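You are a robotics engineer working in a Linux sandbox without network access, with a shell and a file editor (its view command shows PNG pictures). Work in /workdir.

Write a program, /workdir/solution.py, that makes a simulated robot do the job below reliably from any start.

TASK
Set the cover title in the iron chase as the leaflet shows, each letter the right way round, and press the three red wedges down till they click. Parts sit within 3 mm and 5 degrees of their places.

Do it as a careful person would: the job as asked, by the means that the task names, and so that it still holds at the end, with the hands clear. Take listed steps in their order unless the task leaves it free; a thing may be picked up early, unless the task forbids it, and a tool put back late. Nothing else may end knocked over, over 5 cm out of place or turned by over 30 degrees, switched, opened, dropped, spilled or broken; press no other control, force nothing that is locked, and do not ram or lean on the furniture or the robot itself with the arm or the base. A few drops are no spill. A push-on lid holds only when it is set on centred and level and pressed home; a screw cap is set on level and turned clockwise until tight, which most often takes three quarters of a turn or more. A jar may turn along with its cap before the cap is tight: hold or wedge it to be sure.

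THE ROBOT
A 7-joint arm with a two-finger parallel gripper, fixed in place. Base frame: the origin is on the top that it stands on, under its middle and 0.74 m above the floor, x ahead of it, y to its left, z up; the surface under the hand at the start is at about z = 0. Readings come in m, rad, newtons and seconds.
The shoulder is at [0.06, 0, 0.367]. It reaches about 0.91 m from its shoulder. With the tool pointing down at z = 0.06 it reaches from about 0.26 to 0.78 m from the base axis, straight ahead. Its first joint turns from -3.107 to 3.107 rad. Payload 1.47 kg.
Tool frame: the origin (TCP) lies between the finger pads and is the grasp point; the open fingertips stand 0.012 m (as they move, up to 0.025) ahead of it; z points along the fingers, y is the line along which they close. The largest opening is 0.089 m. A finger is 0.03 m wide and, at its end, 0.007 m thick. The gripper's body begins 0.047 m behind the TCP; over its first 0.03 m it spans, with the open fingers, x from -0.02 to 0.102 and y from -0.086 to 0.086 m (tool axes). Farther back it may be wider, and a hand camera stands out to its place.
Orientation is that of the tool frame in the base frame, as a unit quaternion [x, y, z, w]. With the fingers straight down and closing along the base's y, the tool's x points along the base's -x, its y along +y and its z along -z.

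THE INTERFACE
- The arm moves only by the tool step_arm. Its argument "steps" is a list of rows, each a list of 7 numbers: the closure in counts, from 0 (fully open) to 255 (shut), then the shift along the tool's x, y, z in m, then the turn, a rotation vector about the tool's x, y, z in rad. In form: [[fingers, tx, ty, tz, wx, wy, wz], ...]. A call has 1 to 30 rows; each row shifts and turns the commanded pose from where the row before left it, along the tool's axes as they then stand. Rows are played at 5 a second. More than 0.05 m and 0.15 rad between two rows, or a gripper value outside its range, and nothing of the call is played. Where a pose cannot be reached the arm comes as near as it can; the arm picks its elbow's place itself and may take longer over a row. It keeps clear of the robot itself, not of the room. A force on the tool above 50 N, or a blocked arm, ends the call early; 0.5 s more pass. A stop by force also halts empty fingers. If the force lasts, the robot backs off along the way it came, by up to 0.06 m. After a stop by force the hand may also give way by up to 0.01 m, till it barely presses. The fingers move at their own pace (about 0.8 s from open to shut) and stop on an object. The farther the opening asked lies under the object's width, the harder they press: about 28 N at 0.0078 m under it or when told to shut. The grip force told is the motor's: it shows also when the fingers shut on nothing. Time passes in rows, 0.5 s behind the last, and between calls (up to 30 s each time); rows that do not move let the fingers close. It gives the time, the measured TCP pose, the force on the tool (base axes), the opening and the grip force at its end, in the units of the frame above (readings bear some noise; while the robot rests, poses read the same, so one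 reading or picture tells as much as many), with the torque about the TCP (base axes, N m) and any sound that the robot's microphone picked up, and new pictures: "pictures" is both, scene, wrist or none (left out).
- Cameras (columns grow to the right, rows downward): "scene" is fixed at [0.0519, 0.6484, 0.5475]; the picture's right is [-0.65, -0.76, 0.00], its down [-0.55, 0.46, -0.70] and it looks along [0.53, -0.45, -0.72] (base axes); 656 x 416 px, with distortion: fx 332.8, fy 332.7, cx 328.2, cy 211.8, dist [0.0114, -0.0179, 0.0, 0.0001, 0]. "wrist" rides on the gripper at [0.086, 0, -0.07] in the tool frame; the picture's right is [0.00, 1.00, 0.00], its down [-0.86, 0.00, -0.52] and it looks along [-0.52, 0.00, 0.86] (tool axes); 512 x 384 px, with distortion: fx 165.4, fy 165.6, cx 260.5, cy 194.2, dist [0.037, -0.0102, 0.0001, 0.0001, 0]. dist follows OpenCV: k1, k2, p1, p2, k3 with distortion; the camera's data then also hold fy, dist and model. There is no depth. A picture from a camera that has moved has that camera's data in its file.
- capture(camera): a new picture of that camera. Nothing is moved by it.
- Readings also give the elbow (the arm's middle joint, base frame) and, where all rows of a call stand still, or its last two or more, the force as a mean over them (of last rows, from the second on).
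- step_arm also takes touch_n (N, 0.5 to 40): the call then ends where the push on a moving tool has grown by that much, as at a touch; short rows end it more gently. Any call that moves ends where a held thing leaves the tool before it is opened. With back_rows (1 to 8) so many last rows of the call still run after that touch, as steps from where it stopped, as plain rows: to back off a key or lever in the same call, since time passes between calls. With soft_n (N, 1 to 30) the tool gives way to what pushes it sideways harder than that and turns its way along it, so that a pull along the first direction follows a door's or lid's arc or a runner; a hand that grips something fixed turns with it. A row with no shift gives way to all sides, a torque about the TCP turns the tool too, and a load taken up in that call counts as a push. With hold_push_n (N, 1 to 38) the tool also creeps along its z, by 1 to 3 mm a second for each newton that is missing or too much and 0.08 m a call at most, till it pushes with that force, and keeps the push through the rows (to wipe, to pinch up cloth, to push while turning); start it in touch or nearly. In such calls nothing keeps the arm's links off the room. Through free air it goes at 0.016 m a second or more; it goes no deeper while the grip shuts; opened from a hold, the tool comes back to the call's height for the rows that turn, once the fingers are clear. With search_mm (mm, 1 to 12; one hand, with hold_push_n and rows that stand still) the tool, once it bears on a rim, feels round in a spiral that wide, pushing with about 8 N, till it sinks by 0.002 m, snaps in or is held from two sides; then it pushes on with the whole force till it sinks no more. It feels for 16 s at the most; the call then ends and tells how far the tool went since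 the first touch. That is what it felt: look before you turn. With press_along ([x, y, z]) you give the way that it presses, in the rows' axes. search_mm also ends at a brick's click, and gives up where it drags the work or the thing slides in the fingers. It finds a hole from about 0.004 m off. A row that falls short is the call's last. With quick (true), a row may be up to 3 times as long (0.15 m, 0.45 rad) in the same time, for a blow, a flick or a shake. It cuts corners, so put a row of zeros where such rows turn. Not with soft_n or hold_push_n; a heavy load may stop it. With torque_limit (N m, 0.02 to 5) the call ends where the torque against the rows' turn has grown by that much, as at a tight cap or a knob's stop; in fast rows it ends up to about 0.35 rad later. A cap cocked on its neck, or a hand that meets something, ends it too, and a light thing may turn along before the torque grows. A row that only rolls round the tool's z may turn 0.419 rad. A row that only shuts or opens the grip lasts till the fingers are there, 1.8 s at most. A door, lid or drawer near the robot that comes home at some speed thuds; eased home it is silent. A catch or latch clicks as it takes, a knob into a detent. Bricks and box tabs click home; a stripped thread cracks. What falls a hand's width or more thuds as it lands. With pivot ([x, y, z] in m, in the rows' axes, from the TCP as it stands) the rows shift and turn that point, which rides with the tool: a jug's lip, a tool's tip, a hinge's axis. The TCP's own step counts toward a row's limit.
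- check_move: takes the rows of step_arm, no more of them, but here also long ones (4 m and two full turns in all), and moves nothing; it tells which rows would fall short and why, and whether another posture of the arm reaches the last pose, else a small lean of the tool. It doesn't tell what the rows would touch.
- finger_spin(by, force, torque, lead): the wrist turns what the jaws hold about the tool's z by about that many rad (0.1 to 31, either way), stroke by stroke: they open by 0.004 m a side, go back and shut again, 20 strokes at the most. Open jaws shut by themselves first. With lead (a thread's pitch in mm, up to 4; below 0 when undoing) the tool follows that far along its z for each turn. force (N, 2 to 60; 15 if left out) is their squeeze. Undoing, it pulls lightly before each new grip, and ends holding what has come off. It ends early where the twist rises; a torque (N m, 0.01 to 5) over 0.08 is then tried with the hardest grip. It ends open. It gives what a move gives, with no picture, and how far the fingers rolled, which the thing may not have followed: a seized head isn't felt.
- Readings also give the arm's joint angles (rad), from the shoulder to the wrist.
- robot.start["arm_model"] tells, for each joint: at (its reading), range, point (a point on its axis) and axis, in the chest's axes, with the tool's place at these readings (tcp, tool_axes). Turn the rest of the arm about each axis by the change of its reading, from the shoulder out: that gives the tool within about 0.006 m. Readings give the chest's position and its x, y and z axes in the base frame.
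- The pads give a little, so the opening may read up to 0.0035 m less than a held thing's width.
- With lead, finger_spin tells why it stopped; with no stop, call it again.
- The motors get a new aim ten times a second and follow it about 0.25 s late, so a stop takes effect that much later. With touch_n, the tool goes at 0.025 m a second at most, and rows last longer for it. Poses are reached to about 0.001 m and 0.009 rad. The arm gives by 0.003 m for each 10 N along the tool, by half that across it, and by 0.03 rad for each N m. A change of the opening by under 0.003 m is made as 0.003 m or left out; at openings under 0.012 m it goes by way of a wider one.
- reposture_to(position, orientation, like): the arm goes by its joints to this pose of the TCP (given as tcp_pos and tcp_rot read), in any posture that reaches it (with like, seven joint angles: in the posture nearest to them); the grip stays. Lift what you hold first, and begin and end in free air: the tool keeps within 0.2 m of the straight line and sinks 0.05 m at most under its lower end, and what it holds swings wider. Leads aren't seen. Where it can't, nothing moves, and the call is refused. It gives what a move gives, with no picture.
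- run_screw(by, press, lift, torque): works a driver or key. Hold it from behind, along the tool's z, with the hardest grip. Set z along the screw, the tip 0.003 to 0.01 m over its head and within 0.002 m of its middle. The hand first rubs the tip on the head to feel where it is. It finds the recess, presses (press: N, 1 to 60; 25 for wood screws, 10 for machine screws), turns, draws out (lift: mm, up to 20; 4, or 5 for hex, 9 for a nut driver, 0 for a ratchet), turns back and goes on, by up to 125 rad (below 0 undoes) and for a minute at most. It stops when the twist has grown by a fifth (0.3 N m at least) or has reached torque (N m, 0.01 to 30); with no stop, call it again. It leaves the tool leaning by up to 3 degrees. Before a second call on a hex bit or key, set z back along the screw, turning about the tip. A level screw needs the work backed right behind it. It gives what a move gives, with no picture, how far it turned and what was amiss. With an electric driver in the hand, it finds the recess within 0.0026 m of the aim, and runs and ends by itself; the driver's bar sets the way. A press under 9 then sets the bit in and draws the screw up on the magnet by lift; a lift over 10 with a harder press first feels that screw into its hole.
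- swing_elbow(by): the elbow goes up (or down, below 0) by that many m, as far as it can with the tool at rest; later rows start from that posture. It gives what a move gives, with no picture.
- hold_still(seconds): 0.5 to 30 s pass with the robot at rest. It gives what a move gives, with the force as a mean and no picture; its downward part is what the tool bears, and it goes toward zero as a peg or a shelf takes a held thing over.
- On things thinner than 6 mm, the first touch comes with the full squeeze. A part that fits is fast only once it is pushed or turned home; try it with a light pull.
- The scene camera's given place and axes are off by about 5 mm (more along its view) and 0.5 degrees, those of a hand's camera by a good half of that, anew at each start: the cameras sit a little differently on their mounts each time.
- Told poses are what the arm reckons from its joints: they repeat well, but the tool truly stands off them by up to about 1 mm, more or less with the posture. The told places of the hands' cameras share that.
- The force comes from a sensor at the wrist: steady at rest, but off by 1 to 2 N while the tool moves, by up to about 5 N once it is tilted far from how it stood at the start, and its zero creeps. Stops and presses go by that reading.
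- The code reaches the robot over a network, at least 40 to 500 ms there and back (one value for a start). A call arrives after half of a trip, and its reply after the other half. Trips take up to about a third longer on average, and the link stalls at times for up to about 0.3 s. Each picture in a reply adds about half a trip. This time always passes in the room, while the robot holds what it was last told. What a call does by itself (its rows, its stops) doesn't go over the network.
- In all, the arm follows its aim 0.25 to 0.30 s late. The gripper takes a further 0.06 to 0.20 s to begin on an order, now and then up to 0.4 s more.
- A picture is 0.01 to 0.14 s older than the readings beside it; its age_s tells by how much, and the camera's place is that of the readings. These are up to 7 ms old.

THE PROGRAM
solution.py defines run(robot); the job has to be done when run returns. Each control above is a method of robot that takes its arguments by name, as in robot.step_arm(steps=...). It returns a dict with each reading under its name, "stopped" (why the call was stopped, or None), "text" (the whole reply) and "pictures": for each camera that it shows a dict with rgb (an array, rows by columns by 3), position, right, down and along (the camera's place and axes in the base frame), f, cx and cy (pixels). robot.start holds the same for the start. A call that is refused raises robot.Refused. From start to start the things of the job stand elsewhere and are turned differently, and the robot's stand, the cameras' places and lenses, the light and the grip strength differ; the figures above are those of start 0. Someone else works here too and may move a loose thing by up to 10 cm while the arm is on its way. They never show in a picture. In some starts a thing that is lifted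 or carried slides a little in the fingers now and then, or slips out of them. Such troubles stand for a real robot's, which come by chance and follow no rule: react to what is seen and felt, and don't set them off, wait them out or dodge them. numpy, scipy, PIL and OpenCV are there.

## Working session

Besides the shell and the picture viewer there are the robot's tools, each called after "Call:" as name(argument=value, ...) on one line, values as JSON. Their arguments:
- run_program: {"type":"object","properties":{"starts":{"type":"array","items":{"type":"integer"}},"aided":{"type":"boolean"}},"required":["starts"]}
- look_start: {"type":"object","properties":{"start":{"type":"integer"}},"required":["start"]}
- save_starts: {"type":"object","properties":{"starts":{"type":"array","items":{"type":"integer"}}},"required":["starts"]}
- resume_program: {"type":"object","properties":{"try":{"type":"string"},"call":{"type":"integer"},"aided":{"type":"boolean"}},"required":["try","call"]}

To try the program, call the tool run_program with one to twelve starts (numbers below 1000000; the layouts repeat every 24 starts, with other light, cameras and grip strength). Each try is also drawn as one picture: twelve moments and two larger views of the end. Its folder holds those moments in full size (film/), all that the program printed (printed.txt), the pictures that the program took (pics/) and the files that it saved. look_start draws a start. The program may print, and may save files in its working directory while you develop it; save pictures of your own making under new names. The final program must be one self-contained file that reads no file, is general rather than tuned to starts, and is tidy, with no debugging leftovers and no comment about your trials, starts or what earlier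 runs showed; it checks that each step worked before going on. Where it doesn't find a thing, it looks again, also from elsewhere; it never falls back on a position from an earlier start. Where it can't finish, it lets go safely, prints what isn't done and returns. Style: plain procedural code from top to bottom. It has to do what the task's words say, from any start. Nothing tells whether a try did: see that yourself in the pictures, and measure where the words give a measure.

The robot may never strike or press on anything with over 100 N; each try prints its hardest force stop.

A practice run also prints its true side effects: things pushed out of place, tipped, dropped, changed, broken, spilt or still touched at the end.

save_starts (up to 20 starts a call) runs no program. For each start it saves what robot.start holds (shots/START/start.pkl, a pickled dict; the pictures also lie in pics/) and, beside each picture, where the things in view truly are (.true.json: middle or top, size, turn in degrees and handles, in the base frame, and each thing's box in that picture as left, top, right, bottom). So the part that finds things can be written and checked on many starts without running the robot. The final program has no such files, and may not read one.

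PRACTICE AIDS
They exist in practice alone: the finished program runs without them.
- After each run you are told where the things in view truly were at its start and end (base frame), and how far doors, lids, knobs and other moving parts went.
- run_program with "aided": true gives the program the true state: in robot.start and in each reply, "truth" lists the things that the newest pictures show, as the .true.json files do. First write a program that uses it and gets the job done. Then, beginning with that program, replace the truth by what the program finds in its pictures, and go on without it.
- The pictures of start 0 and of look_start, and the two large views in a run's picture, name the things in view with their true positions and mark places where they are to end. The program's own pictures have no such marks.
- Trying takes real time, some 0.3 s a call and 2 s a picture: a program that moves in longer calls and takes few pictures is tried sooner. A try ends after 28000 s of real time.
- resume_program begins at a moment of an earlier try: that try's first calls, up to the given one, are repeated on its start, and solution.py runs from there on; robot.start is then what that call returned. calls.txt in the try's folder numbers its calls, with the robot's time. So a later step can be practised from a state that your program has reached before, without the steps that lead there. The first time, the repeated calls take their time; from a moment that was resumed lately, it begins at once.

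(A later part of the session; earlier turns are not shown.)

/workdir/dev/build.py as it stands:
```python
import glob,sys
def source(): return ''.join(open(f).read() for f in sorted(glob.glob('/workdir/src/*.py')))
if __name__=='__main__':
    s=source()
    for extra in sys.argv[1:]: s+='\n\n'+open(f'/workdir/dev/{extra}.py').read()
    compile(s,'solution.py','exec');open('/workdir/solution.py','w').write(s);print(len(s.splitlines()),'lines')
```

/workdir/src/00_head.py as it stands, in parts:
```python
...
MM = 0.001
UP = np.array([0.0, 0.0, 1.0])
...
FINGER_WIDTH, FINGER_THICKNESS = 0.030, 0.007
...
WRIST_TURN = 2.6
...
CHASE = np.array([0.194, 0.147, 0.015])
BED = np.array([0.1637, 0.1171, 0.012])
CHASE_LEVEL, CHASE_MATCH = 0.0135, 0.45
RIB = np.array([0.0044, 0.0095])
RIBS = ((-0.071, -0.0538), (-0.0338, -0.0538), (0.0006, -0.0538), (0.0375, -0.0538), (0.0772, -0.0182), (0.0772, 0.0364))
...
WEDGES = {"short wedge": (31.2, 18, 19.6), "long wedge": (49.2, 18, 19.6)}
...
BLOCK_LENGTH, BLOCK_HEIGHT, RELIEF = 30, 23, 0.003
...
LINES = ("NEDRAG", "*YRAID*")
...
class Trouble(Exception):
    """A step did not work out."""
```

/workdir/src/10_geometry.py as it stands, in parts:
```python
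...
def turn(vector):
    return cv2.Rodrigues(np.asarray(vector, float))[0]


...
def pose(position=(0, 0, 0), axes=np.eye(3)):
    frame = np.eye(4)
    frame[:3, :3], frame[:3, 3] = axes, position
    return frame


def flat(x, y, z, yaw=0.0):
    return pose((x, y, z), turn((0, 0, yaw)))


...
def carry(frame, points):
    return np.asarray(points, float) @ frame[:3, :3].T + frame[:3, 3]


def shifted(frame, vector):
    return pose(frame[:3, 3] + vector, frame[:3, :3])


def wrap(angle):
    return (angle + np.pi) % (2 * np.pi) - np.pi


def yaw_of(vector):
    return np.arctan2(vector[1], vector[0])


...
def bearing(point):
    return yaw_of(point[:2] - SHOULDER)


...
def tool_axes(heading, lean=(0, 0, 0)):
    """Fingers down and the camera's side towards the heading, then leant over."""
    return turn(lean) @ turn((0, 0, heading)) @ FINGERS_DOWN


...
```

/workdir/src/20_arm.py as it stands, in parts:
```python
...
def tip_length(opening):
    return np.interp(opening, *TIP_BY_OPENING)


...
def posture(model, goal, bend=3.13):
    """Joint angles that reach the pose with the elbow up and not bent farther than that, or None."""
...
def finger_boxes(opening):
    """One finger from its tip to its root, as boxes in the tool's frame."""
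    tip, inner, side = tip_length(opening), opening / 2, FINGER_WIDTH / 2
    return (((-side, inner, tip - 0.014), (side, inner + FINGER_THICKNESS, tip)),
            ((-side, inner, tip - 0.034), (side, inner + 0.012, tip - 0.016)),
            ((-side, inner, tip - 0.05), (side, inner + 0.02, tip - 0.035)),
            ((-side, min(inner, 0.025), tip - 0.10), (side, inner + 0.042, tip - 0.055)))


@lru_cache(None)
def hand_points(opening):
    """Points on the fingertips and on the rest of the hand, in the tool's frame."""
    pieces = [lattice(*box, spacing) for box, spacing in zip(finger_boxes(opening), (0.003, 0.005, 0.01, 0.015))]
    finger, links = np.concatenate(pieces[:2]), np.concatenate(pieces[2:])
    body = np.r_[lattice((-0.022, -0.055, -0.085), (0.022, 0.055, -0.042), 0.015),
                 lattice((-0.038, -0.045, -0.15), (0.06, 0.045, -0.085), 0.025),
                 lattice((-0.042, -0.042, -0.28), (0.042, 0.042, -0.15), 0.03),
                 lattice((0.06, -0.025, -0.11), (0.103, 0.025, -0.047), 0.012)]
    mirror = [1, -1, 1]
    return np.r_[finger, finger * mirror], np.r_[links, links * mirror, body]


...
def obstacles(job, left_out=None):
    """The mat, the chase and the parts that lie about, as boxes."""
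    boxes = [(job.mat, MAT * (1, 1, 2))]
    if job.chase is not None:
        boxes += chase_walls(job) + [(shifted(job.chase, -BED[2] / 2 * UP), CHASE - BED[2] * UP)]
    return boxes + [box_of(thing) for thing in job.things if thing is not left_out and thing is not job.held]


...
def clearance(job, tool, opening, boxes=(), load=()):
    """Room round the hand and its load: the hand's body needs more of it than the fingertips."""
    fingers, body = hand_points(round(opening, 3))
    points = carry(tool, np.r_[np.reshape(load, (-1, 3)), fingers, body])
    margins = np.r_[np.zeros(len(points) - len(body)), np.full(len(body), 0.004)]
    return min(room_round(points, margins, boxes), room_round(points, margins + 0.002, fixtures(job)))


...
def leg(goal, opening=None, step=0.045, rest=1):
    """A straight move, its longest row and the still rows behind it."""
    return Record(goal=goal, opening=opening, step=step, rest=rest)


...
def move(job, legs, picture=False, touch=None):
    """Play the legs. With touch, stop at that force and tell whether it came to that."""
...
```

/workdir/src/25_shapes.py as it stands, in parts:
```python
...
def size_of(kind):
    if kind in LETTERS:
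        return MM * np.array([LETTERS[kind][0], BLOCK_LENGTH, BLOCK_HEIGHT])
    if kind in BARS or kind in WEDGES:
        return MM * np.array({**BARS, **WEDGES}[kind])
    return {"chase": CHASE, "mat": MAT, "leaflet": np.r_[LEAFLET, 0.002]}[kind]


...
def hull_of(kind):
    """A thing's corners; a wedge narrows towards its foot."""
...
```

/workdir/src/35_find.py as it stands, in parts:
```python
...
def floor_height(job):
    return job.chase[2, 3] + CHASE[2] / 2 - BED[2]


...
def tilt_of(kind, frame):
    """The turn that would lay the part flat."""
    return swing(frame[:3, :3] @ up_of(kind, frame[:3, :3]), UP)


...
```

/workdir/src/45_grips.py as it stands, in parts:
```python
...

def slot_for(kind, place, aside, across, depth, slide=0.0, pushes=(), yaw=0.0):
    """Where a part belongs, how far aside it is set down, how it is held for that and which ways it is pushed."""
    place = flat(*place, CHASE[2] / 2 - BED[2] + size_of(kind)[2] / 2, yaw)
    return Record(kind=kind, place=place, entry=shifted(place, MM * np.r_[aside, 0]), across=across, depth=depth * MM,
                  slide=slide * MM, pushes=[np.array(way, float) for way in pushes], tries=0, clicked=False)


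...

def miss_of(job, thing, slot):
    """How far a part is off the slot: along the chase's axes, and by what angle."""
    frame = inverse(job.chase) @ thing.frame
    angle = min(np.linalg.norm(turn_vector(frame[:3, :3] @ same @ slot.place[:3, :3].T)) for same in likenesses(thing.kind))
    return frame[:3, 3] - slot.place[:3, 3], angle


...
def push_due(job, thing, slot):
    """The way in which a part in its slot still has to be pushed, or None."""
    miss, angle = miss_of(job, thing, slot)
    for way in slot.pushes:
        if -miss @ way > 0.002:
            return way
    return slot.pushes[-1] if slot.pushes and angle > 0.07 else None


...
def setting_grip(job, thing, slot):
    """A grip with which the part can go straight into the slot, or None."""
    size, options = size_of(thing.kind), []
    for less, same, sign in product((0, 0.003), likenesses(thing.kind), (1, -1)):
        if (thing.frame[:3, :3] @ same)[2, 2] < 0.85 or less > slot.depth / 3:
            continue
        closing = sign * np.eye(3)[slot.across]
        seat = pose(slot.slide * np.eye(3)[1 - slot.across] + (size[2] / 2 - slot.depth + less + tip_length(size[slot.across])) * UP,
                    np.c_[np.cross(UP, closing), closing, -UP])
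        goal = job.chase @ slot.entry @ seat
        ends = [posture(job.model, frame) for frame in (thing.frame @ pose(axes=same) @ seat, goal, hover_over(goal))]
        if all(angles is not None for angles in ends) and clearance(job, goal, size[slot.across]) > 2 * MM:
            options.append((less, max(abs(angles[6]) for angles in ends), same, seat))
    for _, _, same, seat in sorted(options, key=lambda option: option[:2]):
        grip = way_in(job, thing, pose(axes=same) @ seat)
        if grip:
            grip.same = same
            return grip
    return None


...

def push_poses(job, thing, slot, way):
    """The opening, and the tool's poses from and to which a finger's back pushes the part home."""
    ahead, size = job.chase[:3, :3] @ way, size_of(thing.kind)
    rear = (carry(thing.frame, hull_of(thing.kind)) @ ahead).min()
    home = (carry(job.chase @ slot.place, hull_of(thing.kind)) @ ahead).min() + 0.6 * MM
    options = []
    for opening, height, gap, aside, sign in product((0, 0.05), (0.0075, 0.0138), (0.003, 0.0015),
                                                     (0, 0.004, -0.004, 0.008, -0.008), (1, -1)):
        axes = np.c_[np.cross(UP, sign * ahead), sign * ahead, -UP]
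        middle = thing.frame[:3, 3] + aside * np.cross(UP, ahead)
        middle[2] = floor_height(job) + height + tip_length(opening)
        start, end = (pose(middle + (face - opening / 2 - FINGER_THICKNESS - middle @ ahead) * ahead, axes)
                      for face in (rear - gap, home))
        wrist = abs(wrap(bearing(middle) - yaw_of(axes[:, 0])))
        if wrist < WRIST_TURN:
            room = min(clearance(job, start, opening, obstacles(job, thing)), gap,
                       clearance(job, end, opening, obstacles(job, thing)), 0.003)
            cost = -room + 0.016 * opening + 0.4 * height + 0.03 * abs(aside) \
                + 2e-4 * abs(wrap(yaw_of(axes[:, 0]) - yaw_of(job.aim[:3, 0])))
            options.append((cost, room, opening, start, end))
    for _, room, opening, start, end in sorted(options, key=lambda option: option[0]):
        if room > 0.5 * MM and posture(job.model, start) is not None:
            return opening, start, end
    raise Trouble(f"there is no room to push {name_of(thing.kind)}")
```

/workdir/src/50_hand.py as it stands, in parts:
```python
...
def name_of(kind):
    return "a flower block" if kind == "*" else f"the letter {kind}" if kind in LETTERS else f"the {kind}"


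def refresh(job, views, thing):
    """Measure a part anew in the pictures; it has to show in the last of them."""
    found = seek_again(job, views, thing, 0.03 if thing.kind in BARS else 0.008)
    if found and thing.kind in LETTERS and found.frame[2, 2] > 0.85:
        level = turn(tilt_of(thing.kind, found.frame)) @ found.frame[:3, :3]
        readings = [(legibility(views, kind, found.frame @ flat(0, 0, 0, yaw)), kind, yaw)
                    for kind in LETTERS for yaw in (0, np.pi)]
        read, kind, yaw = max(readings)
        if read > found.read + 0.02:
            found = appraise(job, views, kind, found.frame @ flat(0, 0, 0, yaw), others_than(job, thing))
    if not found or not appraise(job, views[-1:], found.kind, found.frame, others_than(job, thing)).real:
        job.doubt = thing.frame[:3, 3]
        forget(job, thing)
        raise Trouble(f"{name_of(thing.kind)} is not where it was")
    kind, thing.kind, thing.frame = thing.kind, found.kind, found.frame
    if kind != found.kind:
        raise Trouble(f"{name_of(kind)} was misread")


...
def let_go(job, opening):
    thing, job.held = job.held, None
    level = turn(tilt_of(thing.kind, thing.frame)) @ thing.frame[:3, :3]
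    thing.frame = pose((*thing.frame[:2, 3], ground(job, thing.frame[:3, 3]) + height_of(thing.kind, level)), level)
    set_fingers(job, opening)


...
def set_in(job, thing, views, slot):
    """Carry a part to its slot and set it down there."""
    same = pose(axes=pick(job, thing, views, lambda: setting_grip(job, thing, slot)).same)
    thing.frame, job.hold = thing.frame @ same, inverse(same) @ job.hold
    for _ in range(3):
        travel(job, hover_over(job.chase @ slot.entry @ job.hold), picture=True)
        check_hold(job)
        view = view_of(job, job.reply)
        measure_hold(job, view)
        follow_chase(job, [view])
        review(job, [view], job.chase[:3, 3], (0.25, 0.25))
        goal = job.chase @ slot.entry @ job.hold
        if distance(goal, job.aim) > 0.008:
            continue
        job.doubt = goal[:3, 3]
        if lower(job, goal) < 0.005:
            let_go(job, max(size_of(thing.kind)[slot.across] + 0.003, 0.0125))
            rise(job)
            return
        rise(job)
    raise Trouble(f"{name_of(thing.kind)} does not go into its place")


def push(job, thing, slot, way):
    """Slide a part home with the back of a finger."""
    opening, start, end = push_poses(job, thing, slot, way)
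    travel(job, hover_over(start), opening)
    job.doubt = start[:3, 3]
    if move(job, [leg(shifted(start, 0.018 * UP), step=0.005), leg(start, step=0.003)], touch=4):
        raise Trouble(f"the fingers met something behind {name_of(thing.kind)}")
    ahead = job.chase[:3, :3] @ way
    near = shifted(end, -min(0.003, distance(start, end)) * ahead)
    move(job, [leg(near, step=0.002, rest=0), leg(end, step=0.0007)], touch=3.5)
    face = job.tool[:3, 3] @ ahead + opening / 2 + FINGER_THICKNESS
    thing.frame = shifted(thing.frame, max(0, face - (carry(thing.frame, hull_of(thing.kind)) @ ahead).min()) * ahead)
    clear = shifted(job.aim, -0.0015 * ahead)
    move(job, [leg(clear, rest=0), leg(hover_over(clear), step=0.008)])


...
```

```bash
cd /workdir
python - <<'E'
def sub(f,a,b,n=1):
    s=open('src/'+f).read();assert s.count(a)>=1,(f,a);open('src/'+f,'w').write(s.replace(a,b) if n==0 else s.replace(a,b,n))
def cut(f,a,b,new):
    s=open('src/'+f).read();i=s.index(a);j=s.index(b,i) if b else len(s);open('src/'+f,'w').write(s[:i]+new+s[j:])
cut('20_arm.py',"    return (((-side, inner, tip - 0.014)","\n\n@lru_cache",'''    return (((-side, inner, tip - 0.026), (side, inner + FINGER_THICKNESS, tip)),
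            ((-0.009, inner, tip - 0.026), (0.009, inner + 0.013, tip - 0.0075)),
            ((-side, inner, tip - 0.05), (side, inner + 0.02, tip - 0.03)),
            ((-side, min(inner, 0.025), tip - 0.10), (side, inner + 0.042, tip - 0.055)))
''')
sub('20_arm.py',"(0.003, 0.005, 0.01, 0.015)","(0.004, 0.005, 0.01, 0.015)")
cut('45_grips.py',"def slot_for","def miss_of",'''def slot_for(kind, place, aside, across, depth, offset=0.0, pushes=(LEFTWARDS, UPWARDS), yaw=0.0):
    """Where a part belongs, how far aside it is set down, how it is held for that and which ways it is pushed."""
    place = flat(*place, CHASE[2] / 2 - BED[2] + size_of(kind)[2] / 2, yaw)
    return Record(kind=kind, place=place, entry=shifted(place, MM * np.r_[aside, 0]), across=across, depth=depth * MM,
                  offset=offset * MM, pushes=pushes, snug=0 < aside[0] < 3 and kind not in WEDGES, tries=0, clicked=False)


def lay_out():
    """The slots in the leaflet's order. Parts go in with room for the fingers and are then pushed home."""
    left, top = -BED[0] / 2, BED[1] / 2
    slots, y = [], top
    for bar, line in zip(("long bar", "thin strip"), LINES):
        length, width, _ = size_of(bar)
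        slots.append(slot_for(bar, (left + length / 2, y - width / 2), (2, -18), 1, 11))
        x, y = left, y - width - BLOCK_LENGTH * MM
        for letter in line:
            width, length, _ = size_of(letter)
            slots.append(slot_for(letter, (x + width / 2, y + length / 2), (2, -10.5), 1, 11.5,
                                  (FINGER_WIDTH - width) / 2 / MM + 1.5))
            x += width
    length, width, _ = size_of("long bar")
    slots.append(slot_for("long bar", (left + length / 2, y - width / 2), (30, -6), 1, 11.5, 51.5))
    x, y = left + length, y - width
    length, width, _ = size_of("side bar")
    slots.append(slot_for("side bar", (x + width / 2, top - length / 2), (5, -16.5), 1, 6.5, -50, (UPWARDS, LEFTWARDS),
                          np.pi / 2))
    for first, second in (RIBS[:2], RIBS[2:4]):
        slots.append(slot_for("short wedge", ((first[0] + second[0]) / 2, (y - top) / 2), (0, -0.5), 0, 7.5, -8.5, ()))
    slots.append(slot_for("long wedge", ((x + width - left) / 2, (RIBS[4][1] + RIBS[5][1]) / 2), (0.5, 0), 0, 7.5, -8.5,
                          (), np.pi / 2))
    return slots


''')
sub('45_grips.py',"slot.slide *","slot.offset *")
sub('45_grips.py',"if -miss @ way > 0.002:","if -miss @ way > 0.0016:")
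cut('45_grips.py',"def push_poses",None,'''def push_poses(job, thing, slot, way):
    """The opening, and the tool's poses from and to which the fingers' edges push the part home."""
    ahead = job.chase[:3, :3] @ way
    corners, across = carry(thing.frame, hull_of(thing.kind)), np.cross(UP, ahead)
    home = (carry(job.chase @ slot.place, hull_of(thing.kind)) @ ahead).min() + MM
    opening, options = 0.05 if np.ptp(corners @ across) > 0.08 else 0.0, []
    for height, gap, aside, sign in product((0.004, 0.014), (0.003, 0.0015), (0, 0.002, -0.002, 0.005, -0.005), (1, -1)):
        axes = tool_axes(yaw_of(sign * ahead))
        middle = thing.frame[:3, 3] + aside * across
        middle[2] = floor_height(job) + height + tip_length(opening)
        start, end = (pose(middle + (face - FINGER_WIDTH / 2 - middle @ ahead) * ahead, axes)
                      for face in ((corners @ ahead).min() - gap, home))
        if abs(wrap(bearing(middle) - yaw_of(axes[:, 0]))) < WRIST_TURN:
            room = min(gap, 0.002, *(clearance(job, tool, opening, obstacles(job, thing))
                                     for tool in (start, shifted(start, 0.001 * ahead))))
            cost = -room - 0.1 * gap + 0.03 * height + 0.1 * abs(aside) \\
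                + 1e-4 * abs(wrap(yaw_of(axes[:, 0]) - yaw_of(job.aim[:3, 0])))
            options.append((cost, room, start, end))
    for _, room, start, end in sorted(options, key=lambda option: option[0]):
        if room > 0.5 * MM and clearance(job, end, opening) > 0 and posture(job.model, start) is not None:
            return opening, start, end
    raise Trouble(f"there is no room to push {name_of(thing.kind)}")
''')
sub('00_head.py',"CHASE_LEVEL, CHASE_MATCH","LEFTWARDS, UPWARDS = np.array([-1.0, 0.0, 0.0]), np.array([0.0, 1.0, 0.0])\nCHASE_LEVEL, CHASE_MATCH")
sub('50_hand.py',"""            let_go(job, max(""","""            if slot.snug:
                move(job, [leg(shifted(job.aim, 0.003 * job.chase[:3, :3] @ LEFTWARDS), step=0.0006)], touch=3)
            let_go(job, max(""")
sub('50_hand.py',"opening / 2 + FINGER_THICKNESS\n","FINGER_WIDTH / 2\n")
sub('50_hand.py',"with the back of a finger","with the edges of the fingers")
sub('50_hand.py',"        level = turn(tilt_of(thing.kind, found.frame)) @ found.frame[:3, :3]\n","")
sub('60_run.py',"""        for way in slot.pushes:
            push(job, thing, slot, way)
""","""        for way in slot.pushes:
            if -miss_of(job, thing, slot)[0] @ way > 0.0016:
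                push(job, thing, slot, way)
""")
E
cat tmp/p1.py
```

```text
import sys;sys.path.insert(0,'dev')
from env import *
from multiprocessing import Pool
S=pickle.load(open('tmp/scan.pkl','rb'))
def one(s):
    D=load(s);job=begin(Record(start=D['start']));job.mat,job.leaflet,job.tint,job.chase,job.things=S[s]
    out=[];t0=time.time()
    for i,slot in enumerate(job.slots):
        thing=loose_part(job,slot);msg=''
        for k in range(5):
            g=setting_grip(job,thing,slot)
            if g: break
            t=time.time();g=staging_grip(job,thing,slot)
            if not g: msg+=' NOSTAGE r%.2f'%radius(thing.frame[:3,3]);break
            sl=lambda T:np.degrees(np.arccos(-T[2,2]))
            msg+=' stage(r%.2f up%s lean %.0f/%.0f%s %.1fs)'%(radius(thing.frame[:3,3]),np.round(thing.frame[2,:3],1),sl(g.tool),sl(g.put.tool),' ROLL'*int(np.abs(g.hold[:3,1]).max()<.99),time.time()-t)
            thing.frame=g.put.tool@inverse(g.put.hold)
        thing.frame=job.chase@slot.entry
        if g and hasattr(g,'same'):
            goal=thing.frame@pose(axes=g.same).T@g.hold;job.aim=goal
            c=clearance(job,goal,g.width+0.003,obstacles(job,thing))
            if c<0.001 and s==24: msg+=' placeclear %.1f'%(c*1e3)
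        for way in slot.pushes:
            try:
                o,a,b=push_poses(job,thing,slot,way)
                if s==24: msg+=' push(o%.2f h%.1f side %.0f)'%(o,(a[2,3]-tip_length(o)-0.009)*1e3,np.cross(job.chase[:3,:3]@way,a[:3,3]-thing.frame[:3,3])[2]*1e3)
            except Trouble as e: msg+=' NOPUSH'
            m=miss_of(job,thing,slot)[0];thing.frame=shifted(thing.frame,job.chase[:3,:3]@way*(-m@way))
            for other in job.slots[:i]:
                p=part_in(job,other)
                if way[1] or slot.kind=='side bar':
                    m=miss_of(job,p,other)[0];p.frame=shifted(p.frame,job.chase[:3,:3]@way*(-m@way))
        if msg: out.append(f'   {slot.kind}:{msg}')
    return f'layout {s-24} {time.time()-t0:.0f}s\n'+'\n'.join(out)
if __name__=='__main__':
    with Pool(2) as p:
        for m in p.imap(one,[int(a) for a in sys.argv[1:]] or range(24,48)): print(m,flush=True)
```

```bash
cd /workdir; export OMP_NUM_THREADS=1 OPENBLAS_NUM_THREADS=1; sed -i 's/        for way in slot.pushes:/        if slot.snug: thing.frame=shifted(thing.frame,job.chase[:3,:3]@LEFTWARDS*0.002)\n        for way in slot.pushes:\n            if -miss_of(job,thing,slot)[0]@way<0.0016: continue/' tmp/p1.py; time python tmp/p1.py | cut -c1-170 > tmp/p1.out; head -24 tmp/p1.out; grep -c stage tmp/p1.out; grep -E "layout|NO" tmp/p1.out | grep -B1 NO; python dev/build.py dbg
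```

```text
layout 0 3s
   long bar: push(o0.05 h4.0 side 0)
   N: push(o0.00 h14.0 side -0)
   E: push(o0.00 h4.0 side 0)
   D: push(o0.00 h4.0 side 0)
   R: push(o0.00 h4.0 side 0)
   A: push(o0.00 h4.0 side 0)
   G: push(o0.00 h4.0 side -0)
   thin strip: push(o0.05 h4.0 side -0)
   *: push(o0.00 h14.0 side 0)
   Y: stage(r0.72 up[-0.  0.  1.] lean 0/0 0.3s) push(o0.00 h14.0 side 0)
   R: push(o0.00 h14.0 side -0)
   A: push(o0.00 h14.0 side -0)
   I: push(o0.00 h14.0 side -0)
   D: stage(r0.70 up[-0.1 -0.1  1. ] lean 8/8 0.6s) push(o0.00 h14.0 side -0)
   *: push(o0.00 h14.0 side -0)
   long bar: push(o0.00 h14.0 side -0) push(o0.05 h14.0 side -0)
   side bar: placeclear -0.6 push(o0.00 h14.0 side -0) push(o0.05 h14.0 side -0)
   short wedge: placeclear 0.2
   short wedge: placeclear 0.2
   long wedge: placeclear 0.5
layout 1 8s
   E: stage(r0.62 up[0. 0. 1.] lean 0/0 0.3s)
   G: stage(r0.72 up[-0.  0.  1.] lean 0/0 0.3s)
84
layout 3 10s
   short wedge: NOSTAGE r0.31
1866 lines
real	1m31.529s
user	2m51.120s
sys	0m0.318s
```

Call:
run_program(starts=[56,55,60])

```text
start 56: the program ran to its end; ended at 748 s after 248 calls; force stops 0; side effects: none; picture: runs/015_start56/film.png
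truly, at the start (base frame, m): iron chase middle [0.3, 0.29, 0.014], turned -90.0 degrees; letter n block middle [0.176, 0.407, 0.018], turned -150.0 degrees; letter e block middle [0.293, 0.526, 0.018], turned 157.0 degrees; letter d block middle [0.409, 0.386, 0.018], turned -102.0 degrees; letter r block middle [0.352, 0.636, 0.018], turned -82.0 degrees; letter a block middle [0.467, 0.598, 0.018], turned 120.0 degrees; letter g block middle [0.158, 0.591, 0.018], turned 173.0 degrees; flower block middle [0.398, 0.221, 0.018], turned -176.0 degrees; letter y block middle [0.339, 0.457, 0.018], turned -121.0 degrees; letter r block middle [0.261, 0.419, 0.018], turned 177.0 degrees; letter a block middle [0.161, 0.485, 0.018], turned 144.0 degrees; letter i block middle [0.388, 0.483, 0.018], turned 14.0 degrees; letter d block middle [0.239, 0.603, 0.018], turned -28.0 degrees; flower block middle [0.358, 0.148, 0.018], turned 108.0 degrees; long bar middle [0.452, 0.097, 0.015], turned 73.0 degrees; long bar middle [0.3, 0.061, 0.015], turned 101.0 degrees
truly, at the end (base frame, m): iron chase middle [0.3, 0.29, 0.014], turned -90.0 degrees; letter n block middle [0.329, 0.362, 0.021], turned -90.0 degrees; letter e block middle [0.329, 0.342, 0.021], turned -90.0 degrees; letter d block middle [0.329, 0.321, 0.021], turned -90.0 degrees; letter r block middle [0.291, 0.325, 0.021], turned -90.0 degrees; letter a block middle [0.291, 0.455, 0.018], turned 127.0 degrees; letter g block middle [0.329, 0.254, 0.021], turned -90.0 degrees; flower block middle [0.291, 0.365, 0.021], turned 90.0 degrees; letter y block middle [0.291, 0.347, 0.021], turned -90.0 degrees; letter r block middle [0.329, 0.3, 0.021], turned -90.0 degrees; letter a block middle [0.329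, 0.277, 0.021], turned -90.0 degrees; letter i block middle [0.388, 0.483, 0.018], turned 14.0 degrees; letter d block middle [0.298, 0.679, 0.018], turned -24.0 degrees; flower block middle [0.358, 0.148, 0.018], turned 108.0 degrees; long bar middle [0.452, 0.097, 0.015], turned 73.0 degrees; long bar middle [0.351, 0.308, 0.018], turned 90.0 degrees
Stopped: the letter E could not be got into its place.
real 913 s, sim 748 s, troubles 14

start 55: the program ran to its end; ended at 477 s after 166 calls; force stops 0; side effects: none; picture: runs/015_start55/film.png
truly, at the start (base frame, m): iron chase middle [0.289, 0.224, 0.014], turned 8.0 degrees; letter n block middle [0.441, 0.405, 0.018], turned 26.0 degrees; letter e block middle [0.192, 0.552, 0.018], turned 67.0 degrees; letter d block middle [0.33, 0.546, 0.018], turned 74.0 degrees; letter r block middle [0.295, 0.657, 0.018], turned 159.0 degrees; letter a block middle [0.341, 0.386, 0.018], turned -2.0 degrees; letter g block middle [0.373, 0.443, 0.018], turned 111.0 degrees; flower block middle [0.385, 0.557, 0.018], turned -170.0 degrees; letter y block middle [0.148, 0.608, 0.018], turned 111.0 degrees; letter r block middle [0.291, 0.393, 0.018], turned -103.0 degrees; letter a block middle [0.208, 0.406, 0.018], turned 53.0 degrees; letter i block middle [0.456, 0.596, 0.018], turned 166.0 degrees; letter d block middle [0.214, 0.677, 0.018], turned 165.0 degrees; flower block middle [0.443, 0.208, 0.018], turned -168.0 degrees; long bar middle [0.201, -0.13, 0.015], turned 88.0 degrees; long bar middle [0.236, 0.064, 0.015], turned 36.0 degrees
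truly, at the end (base frame, m): iron chase middle [0.289, 0.225, 0.014], turned 8.0 degrees; letter n block middle [0.214, 0.243, 0.021], turned 8.0 degrees; letter e block middle [0.234, 0.246, 0.021], turned 8.0 degrees; letter d block middle [0.255, 0.249, 0.021], turned 8.0 degrees; letter r block middle [0.295, 0.657, 0.018], turned 159.0 degrees; letter a block middle [0.399, 0.403, 0.018], turned -6.0 degrees; letter g block middle [0.327, 0.258, 0.021], turned 6.0 degrees; flower block middle [0.385, 0.557, 0.018], turned -170.0 degrees; letter y block middle [0.148, 0.608, 0.018], turned 111.0 degrees; letter r block middle [0.279, 0.252, 0.021], turned 7.0 degrees; letter a block middle [0.303, 0.254, 0.021], turned 14.0 degrees; letter i block middle [0.456, 0.596, 0.018], turned 166.0 degrees; letter d block middle [0.214, 0.677, 0.018], turned 165.0 degrees; flower block middle [0.443, 0.208, 0.018], turned -168.0 degrees; long bar middle [0.201, -0.13, 0.015], turned 88.0 degrees; long bar middle [0.265, 0.273, 0.018], turned 8.0 degrees
Stopped: the letter R could not be got into its place.
real 545 s, sim 477 s, troubles 12

start 60: the program ran to its end; ended at 601 s after 230 calls; force stops 0; side effects: none; picture: runs/015_start60/film.png
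truly, at the start (base frame, m): iron chase middle [0.326, 0.225, 0.014], turned -87.0 degrees; letter n block middle [0.435, 0.651, 0.018], turned 178.0 degrees; letter e block middle [0.444, 0.366, 0.018], turned -7.0 degrees; letter d block middle [0.229, 0.397, 0.018], turned -37.0 degrees; letter r block middle [0.437, 0.43, 0.018], turned 126.0 degrees; letter a block middle [0.145, 0.454, 0.015], turned -105.0 degrees; letter g block middle [0.376, 0.649, 0.018], turned -73.0 degrees; flower block middle [0.355, 0.564, 0.018], turned 149.0 degrees; letter y block middle [0.198, 0.329, 0.018], turned -59.0 degrees; letter r block middle [0.292, 0.409, 0.018], turned 130.0 degrees; letter a block middle [0.355, 0.487, 0.018], turned 52.0 degrees; letter i block middle [0.339, 0.376, 0.018], turned -41.0 degrees; letter d block middle [0.181, 0.566, 0.018], turned -158.0 degrees; flower block middle [0.311, 0.687, 0.018], turned 0.0 degrees; long bar middle [0.42, 0.02, 0.015], turned -87.0 degrees; long bar middle [0.333, -0.024, 0.015], turned -70.0 degrees
truly, at the end (base frame, m): iron chase middle [0.327, 0.225, 0.014], turned -87.0 degrees; letter n block middle [0.351, 0.298, 0.021], turned -87.0 degrees; letter e block middle [0.352, 0.278, 0.021], turned -87.0 degrees; letter d block middle [0.353, 0.258, 0.021], turned -87.0 degrees; letter r block middle [0.437, 0.43, 0.018], turned 126.0 degrees; letter a block middle [0.144, 0.454, 0.015], turned -104.0 degrees; letter g block middle [0.356, 0.18, 0.021], turned -96.0 degrees; flower block middle [0.355, 0.564, 0.018], turned 149.0 degrees; letter y block middle [0.198, 0.329, 0.018], turned -59.0 degrees; letter r block middle [0.355, 0.234, 0.021], turned -87.0 degrees; letter a block middle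 [0.355, 0.21, 0.021], turned -90.0 degrees; letter i block middle [0.339, 0.376, 0.018], turned -41.0 degrees; letter d block middle [0.181, 0.566, 0.018], turned -158.0 degrees; flower block middle [0.311, 0.687, 0.018], turned 0.0 degrees; long bar middle [0.377, 0.245, 0.018], turned -87.0 degrees; long bar middle [0.333, -0.024, 0.015], turned -70.0 degrees
Stopped: the letter R could not be got into its place.
real 729 s, sim 601 s, troubles 9
```

```bash
cd /workdir
cat > dev/lg.sh <<'E'
#!/bin/bash
# dev/lg.sh RUN [from] [to] : compact log
sed 's/step_arm stopped in row \([0-9]*\): the force on the tool changed by as much as was asked; the commanded po/touch r\1/; s/  */ /g' /workdir/runs/$1*/log.txt | awk -v a=${2:-0} -v b=${3:-99999} '$1>=a && $1<=b' | cut -c1-190
E
chmod +x dev/lg.sh; dev/lg.sh 015_start60 0 150
```

```text
 0 0.0 survey
 1 0.0 . reposture_to [0.75, -0.31, 0.01, 2.5, 0.0, 0.96, -1.5]
 16 45.6 scan for found
 16 45.6 mount [1.3 2.3 1.8] [ 0.1 -0.1 0.1] missing [] 23
 16 45.6 advance <long bar>
 16 45.6 inspect [long bar [420.0 20.8 14.7] up[-0.0 -0.0 1.0]]
 17 64.0 refresh [0.2 0.4 0.3] [ 0.0 -0.0 -0.1]
 17 64.0 set_in [long bar [420.3 20.6 15.0] up[0.0 0.0 1.0]] <long bar>
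 18 66.4 refresh [ 0.2 -0.0 0.0] [-0.0 0.0 -0.0]
 21 74.2 took: opening 15.0 width 15.0 q [ 0.0 0.2 0.0 2.6 -0.0 0.3 -1.5]
 22 76.5 in hand [-0.7 0.2 0.5] [ 0.1 -0.3 0.3]
 22 76.5 chase [0.2 0.1 0.0] [ 0.0 0.0 -0.2] match 0.76
 23 76.5 ! touch r20 [0.3 0.3 0.3]
 23 81.6 lowered: off [ 0.5 0.4 -0.5] [-0.2 0.1 -0.1] q [ 0.6 0.4 0.1 2.5 -0.1 0.2 -0.9]
 24 81.6 ! touch r6s [ 0.1 -0.4 0.0]
 26 87.1 push [long bar [358.4 244.2 18.0] up[-0.0 0.0 1.0]] <long bar>
 29 94.2 ! touch r16 [-0.8 0.3 0.0]
 30 100.8 pushed to [ 0.5 -0.1 0.0] force [-0.3 -0.8 -0.0]
 31 102.2 chase [-0.3 0.7 -0.0] [-0.0 0.0 -0.0] match 0.80
 31 102.2 -> miss [ 0.1 -0.2 -0.1] 0.1 deg things 23
 31 102.2 advance <N>
 31 102.2 inspect [N [435.6 651.1 17.7] up[-0.0 0.0 1.0]]
 32 105.5 refresh [-0.1 -0.1 -0.4] [-0.0 -0.0 1.0]
 32 105.5 stage [N [435.7 651.2 17.4] up[-0.0 0.0 1.0]] <N>
 33 113.3 refresh [-0.0 0.0 -0.1] [-0.0 0.0 -0.2]
 36 121.0 took: opening 20.3 width 20.0 q [ 1.2 1.2 -0.3 1.0 0.6 0.8 2.3]
 36 121.0 put_down
 37 125.7 in hand [ 0.7 -0.1 -0.3] [-0.0 -0.7 -0.0]
 38 125.7 ! touch r21 [-0.2 0.2 0.3]
 38 130.8 lowered: off [0.1 0.4 0.2] [-0.1 0.1 -0.0] q [1.1 0.8 0.0 1.7 0.1 0.9 0.4]
 40 134.6 advance <N>
 40 134.6 inspect [N [290.6 480.5 17.5] up[0.0 0.0 1.0]]
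 41 136.1 refresh [-0.3 0.4 -0.1] [ 0.0 -0.0 -180.0]
 41 136.1 set_in [N [290.8 481.0 17.4] up[-0.0 0.0 1.0]] <N>
 42 139.8 refresh [-0.1 -0.2 0.3] [-0.0 0.0 -0.1]
 45 147.6 took: opening 30.1 width 30.0 q [ 0.8 0.6 0.3 2.0 -0.3 0.6 -0.8]
 46 149.7 in hand [ 0.8 0.1 -0.0] [0.0 0.2 0.0]
 46 149.7 chase [ 0.2 -0.6 0.0] [ 0.0 -0.0 0.2] match 0.76
 47 149.7 ! touch r19 [ 0.0 -0.1 0.4]
 47 154.4 lowered: off [-0.6 0.3 0.5] [ 0.1 0.0 -0.0] q [ 0.6 0.5 0.1 2.5 -0.2 0.2 -0.7]
 50 159.8 push [N [339.8 298.2 20.5] up[0.0 0.0 1.0]] <N>
 54 171.6 pushed to [0.1 0.2 0.0] force [-0.5 -1.2 0.1]
 55 172.8 chase [-0.4 -0.1 0.0] [ 0.0 0.0 -0.1] match 0.73
 55 172.8 -> miss [ 0.5 0.2 -0.1] 0.0 deg things 23
 55 172.8 advance <E>
 55 172.8 inspect [E [444.5 366.3 17.6] up[0.0 0.0 1.0]]
 56 174.6 refresh [-0.5 -0.1 -0.1] [-0.0 0.0 0.2]
 56 174.6 set_in [E [444.0 366.3 17.4] up[ 0.0 -0.0 1.0]] <E>
 57 180.3 refresh [0.1 0.1 0.3] [ 0.0 -0.0 -0.0]
 60 188.2 took: opening 30.1 width 30.0 q [ 0.3 0.7 0.5 2.0 -0.5 0.6 -1.9]
 61 191.0 in hand [ 0.6 0.1 -0.1] [0.0 0.4 0.0]
 61 191.0 chase [ 0.6 -0.1 -0.0] [-0.0 0.0 -0.0] match 0.78
 62 191.0 ! touch r17 [0.1 0.3 0.2]
 62 195.4 lowered: off [0.3 0.7 0.6] [-0.1 0.2 0.3] q [ 0.6 0.4 0.2 2.5 -0.3 0.2 -0.6]
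 63 195.4 ! touch r7s [ 0.0 -0.5 0.0]
 65 200.5 push [E [341.6 277.8 20.5] up[0.0 0.0 1.0]] <E>
 69 212.8 pushed to [ 0.4 0.1 -0.0] force [ 0.2 -2.5 0.1]
 70 214.3 chase [-0.2 0.2 0.0] [-0.0 -0.0 0.1] match 0.80
 70 214.3 -> miss [ 1.0 0.0 -0.1] 0.2 deg things 23
 70 214.3 advance <N>
 70 214.3 push [N [347.9 298.6 20.4] up[-0.0 0.0 1.0]] <N>
 74 223.8 pushed to [ 0.3 0.1 -0.1] force [ 0.1 -2.5 0.4]
 75 225.3 chase [-0.1 0.3 0.0] [ 0.0 -0.0 0.1] match 0.82
 75 225.3 -> miss [ 0.1 -2.0 -0.1] 0.0 deg things 23
 75 225.3 advance <N>
 75 225.3 push [N [348.7 298.9 20.4] up[-0.0 0.0 1.0]] <N>
 79 234.8 pushed to [ 0.1 -0.1 -0.1] force [-0.4 -2.5 -0.0]
 80 236.2 chase [ 0.1 -0.3 -0.0] [-0.0 0.0 0.0] match 0.83
 80 236.2 -> miss [ 1.0 0.1 -0.1] 0.4 deg things 23
 80 236.2 advance <D>
 80 236.2 inspect [D [229.2 397.3 17.5] up[-0.0 0.0 1.0]]
 81 238.4 refresh [ 0.1 0.4 -0.0] [ 0.0 -0.0 -0.5]
 81 238.4 set_in [D [229.4 397.6 17.5] up[0.0 0.0 1.0]] <D>
 82 241.0 refresh [ 0.1 -0.1 0.2] [ 0.0 -0.0 0.2]
 85 248.6 took: opening 30.1 width 30.0 q [ 0.7 0.4 0.4 2.4 -0.5 0.4 -1.0]
 86 250.8 in hand [ 0.6 0.1 -0.6] [ 0.0 -0.1 0.0]
 86 250.8 chase [-0.0 -0.1 -0.0] [ 0.0 -0.0 -0.2] match 0.77
 87 250.8 ! touch r18 [-0.1 0.4 0.1]
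 87 255.4 lowered: off [-0.0 0.2 0.6] [-0.2 0.0 -0.2] q [ 0.5 0.4 0.2 2.5 -0.3 0.2 -0.6]
 88 255.4 ! touch r6s [ 0.4 -1.0 0.4]
 90 260.4 push [D [342.6 257.9 20.5] up[0.0 0.0 1.0]] <D>
 94 272.6 pushed to [ 0.0 0.1 -0.0] force [ 0.4 -2.6 0.8]
 95 273.9 chase [ 0.0 0.1 -0.0] [-0.0 0.0 0.0] match 0.74
 95 273.9 -> miss [ 0.8 0.2 -0.1] 0.1 deg things 23
 95 273.9 advance <N>
 95 273.9 push [N [348.7 298.4 20.4] up[0.0 0.0 1.0]] <N>
 99 283.2 pushed to [ 0.5 0.3 -0.0] force [-0.9 -2.3 0.3]
 100 284.5 chase [0.1 0.0 0.0] [-0.0 -0.0 -0.0] match 0.72
 100 284.5 -> miss [ 0.6 0.0 -0.0] 0.5 deg things 23
 100 284.5 advance <E>
 100 284.5 push [E [349.7 278.1 20.5] up[-0.0 -0.0 1.0]] <E>
 104 294.7 pushed to [0.6 0.1 0.0] force [-0.6 -2.3 0.3]
 105 296.0 chase [ 0.0 -0.0 -0.0] [0.0 0.0 0.0] match 0.75
 105 296.0 -> miss [ 0.6 0.3 -0.0] 0.2 deg things 23
 105 296.0 advance <R>
 105 296.0 inspect [R [291.9 409.6 17.5] up[ 0.0 -0.0 1.0]]
 106 298.2 refresh [-0.7 -0.3 -0.1] [0.0 0.0 0.5]
 106 298.2 set_in [R [292.6 409.3 17.5] up[0.0 0.0 1.0]] <R>
 107 300.9 refresh [ 0.2 -0.0 0.5] [ 0.0 -0.0 -0.0]
 110 308.5 took: opening 30.1 width 30.0 q [ 1.3 0.5 -0.2 2.2 0.2 0.5 1.8]
 111 313.0 in hand [0.7 0.1 0.0] [0.0 0.0 0.0]
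 111 313.0 chase [ 0.1 0.0 -0.0] [ 0.0 -0.0 -0.1] match 0.77
 112 313.0 ! touch r18 [ 0.2 -0.1 0.4]
 112 317.5 lowered: off [-0.4 0.7 0.8] [ 0.3 -0.1 0.0] q [ 0.4 0.4 0.2 2.6 -0.4 0.2 -0.7]
 115 322.3 push [R [344.0 236.4 20.5] up[ 0.0 -0.0 1.0]] <R>
 118 329.4 ! touch r12 [-0.9 0.2 0.0]
 119 335.1 pushed to [-0.1 -0.1 -0.0] force [-0.2 -0.9 0.0]
 120 336.6 chase [-0.5 0.3 -0.0] [-0.0 0.0 0.1] match 0.80
 120 336.6 -> miss [ 0.1 0.2 -0.0] 0.2 deg things 23
 120 336.6 advance <A>
 120 336.6 inspect [A [355.0 487.6 17.5] up[0.0 0.0 1.0]]
 121 339.1 refresh [ 0.4 -0.7 0.0] [-0.0 0.0 -0.7]
 121 339.1 set_in [A [355.8 487.5 17.5] up[-0.0 -0.0 1.0]] <A>
 122 343.3 refresh [-0.1 0.1 0.2] [0.0 0.0 0.0]
 125 350.8 took: opening 30.1 width 30.0 q [ 0.9 0.7 0.1 1.8 -0.1 0.7 0.2]
 126 355.3 in hand [-1.3 -0.0 -0.6] [-0.0 -0.3 0.0]
 126 355.3 chase [ 0.8 -0.3 0.0] [-0.0 -0.0 -0.0] match 0.71
 127 355.3 ! touch r18 [0.0 0.3 0.1]
 127 359.7 lowered: off [0.0 0.3 0.8] [ 0.1 -0.2 0.0] q [ 1.0 0.4 -0.2 2.6 0.5 0.2 1.8]
 130 364.7 push [A [345.2 213.8 20.5] up[-0.0 -0.0 1.0]] <A>
 134 376.9 pushed to [-0.3 0.2 -0.0] force [-0.4 -2.2 -0.0]
 135 378.2 chase [-0.5 0.2 -0.0] [-0.0 -0.0 0.0] match 0.73
 135 378.2 -> miss [1.2 0.2 0.0] 0.6 deg things 23
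 135 378.2 advance <G>
 135 378.2 inspect [G [376.8 649.7 17.6] up[-0.0 0.0 1.0]]
 136 382.0 refresh [ 0.0 -0.6 -0.0] [-0.0 -0.0 0.0]
 136 382.0 stage [G [376.3 649.5 17.5] up[ 0.0 -0.0 1.0]] <G>
 137 384.6 refresh [0.0 0.0 0.0] [-0.0 0.0 0.1]
 140 392.9 took: opening 22.4 width 22.0 q [ 1.1 1.3 0.0 0.7 -0.0 1.2 0.8]
 140 392.9 put_down
 141 395.2 in hand [-0.1 -0.1 0.3] [-0.0 0.2 -0.0]
 142 395.2 ! touch r21 [0.0 0.1 0.2]
 142 400.3 lowered: off [-1.1 -0.1 0.2] [-0.0 -0.1 -0.3] q [ 1.1 0.6 0.0 2.2 -0.0 0.3 0.8]
 144 404.2 advance <R>
 144 404.2 push [R [355.4 236.0 20.5] up[-0.0 -0.0 1.0]] <R>
 148 414.6 pushed to [ 1.2 1.0 -0.0] force [ 0.4 -2.2 0.8]
 149 415.9 chase [ 0.0 0.1 -0.0] [ 0.0 0.0 -0.0] match 0.75
 149 415.9 -> miss [ 0.7 -1.0 0.0] 0.0 deg things 23
 149 415.9 advance <N>
 149 415.9 push [N [348.4 298.8 20.5] up[-0.0 0.0 1.0]] <N>
```

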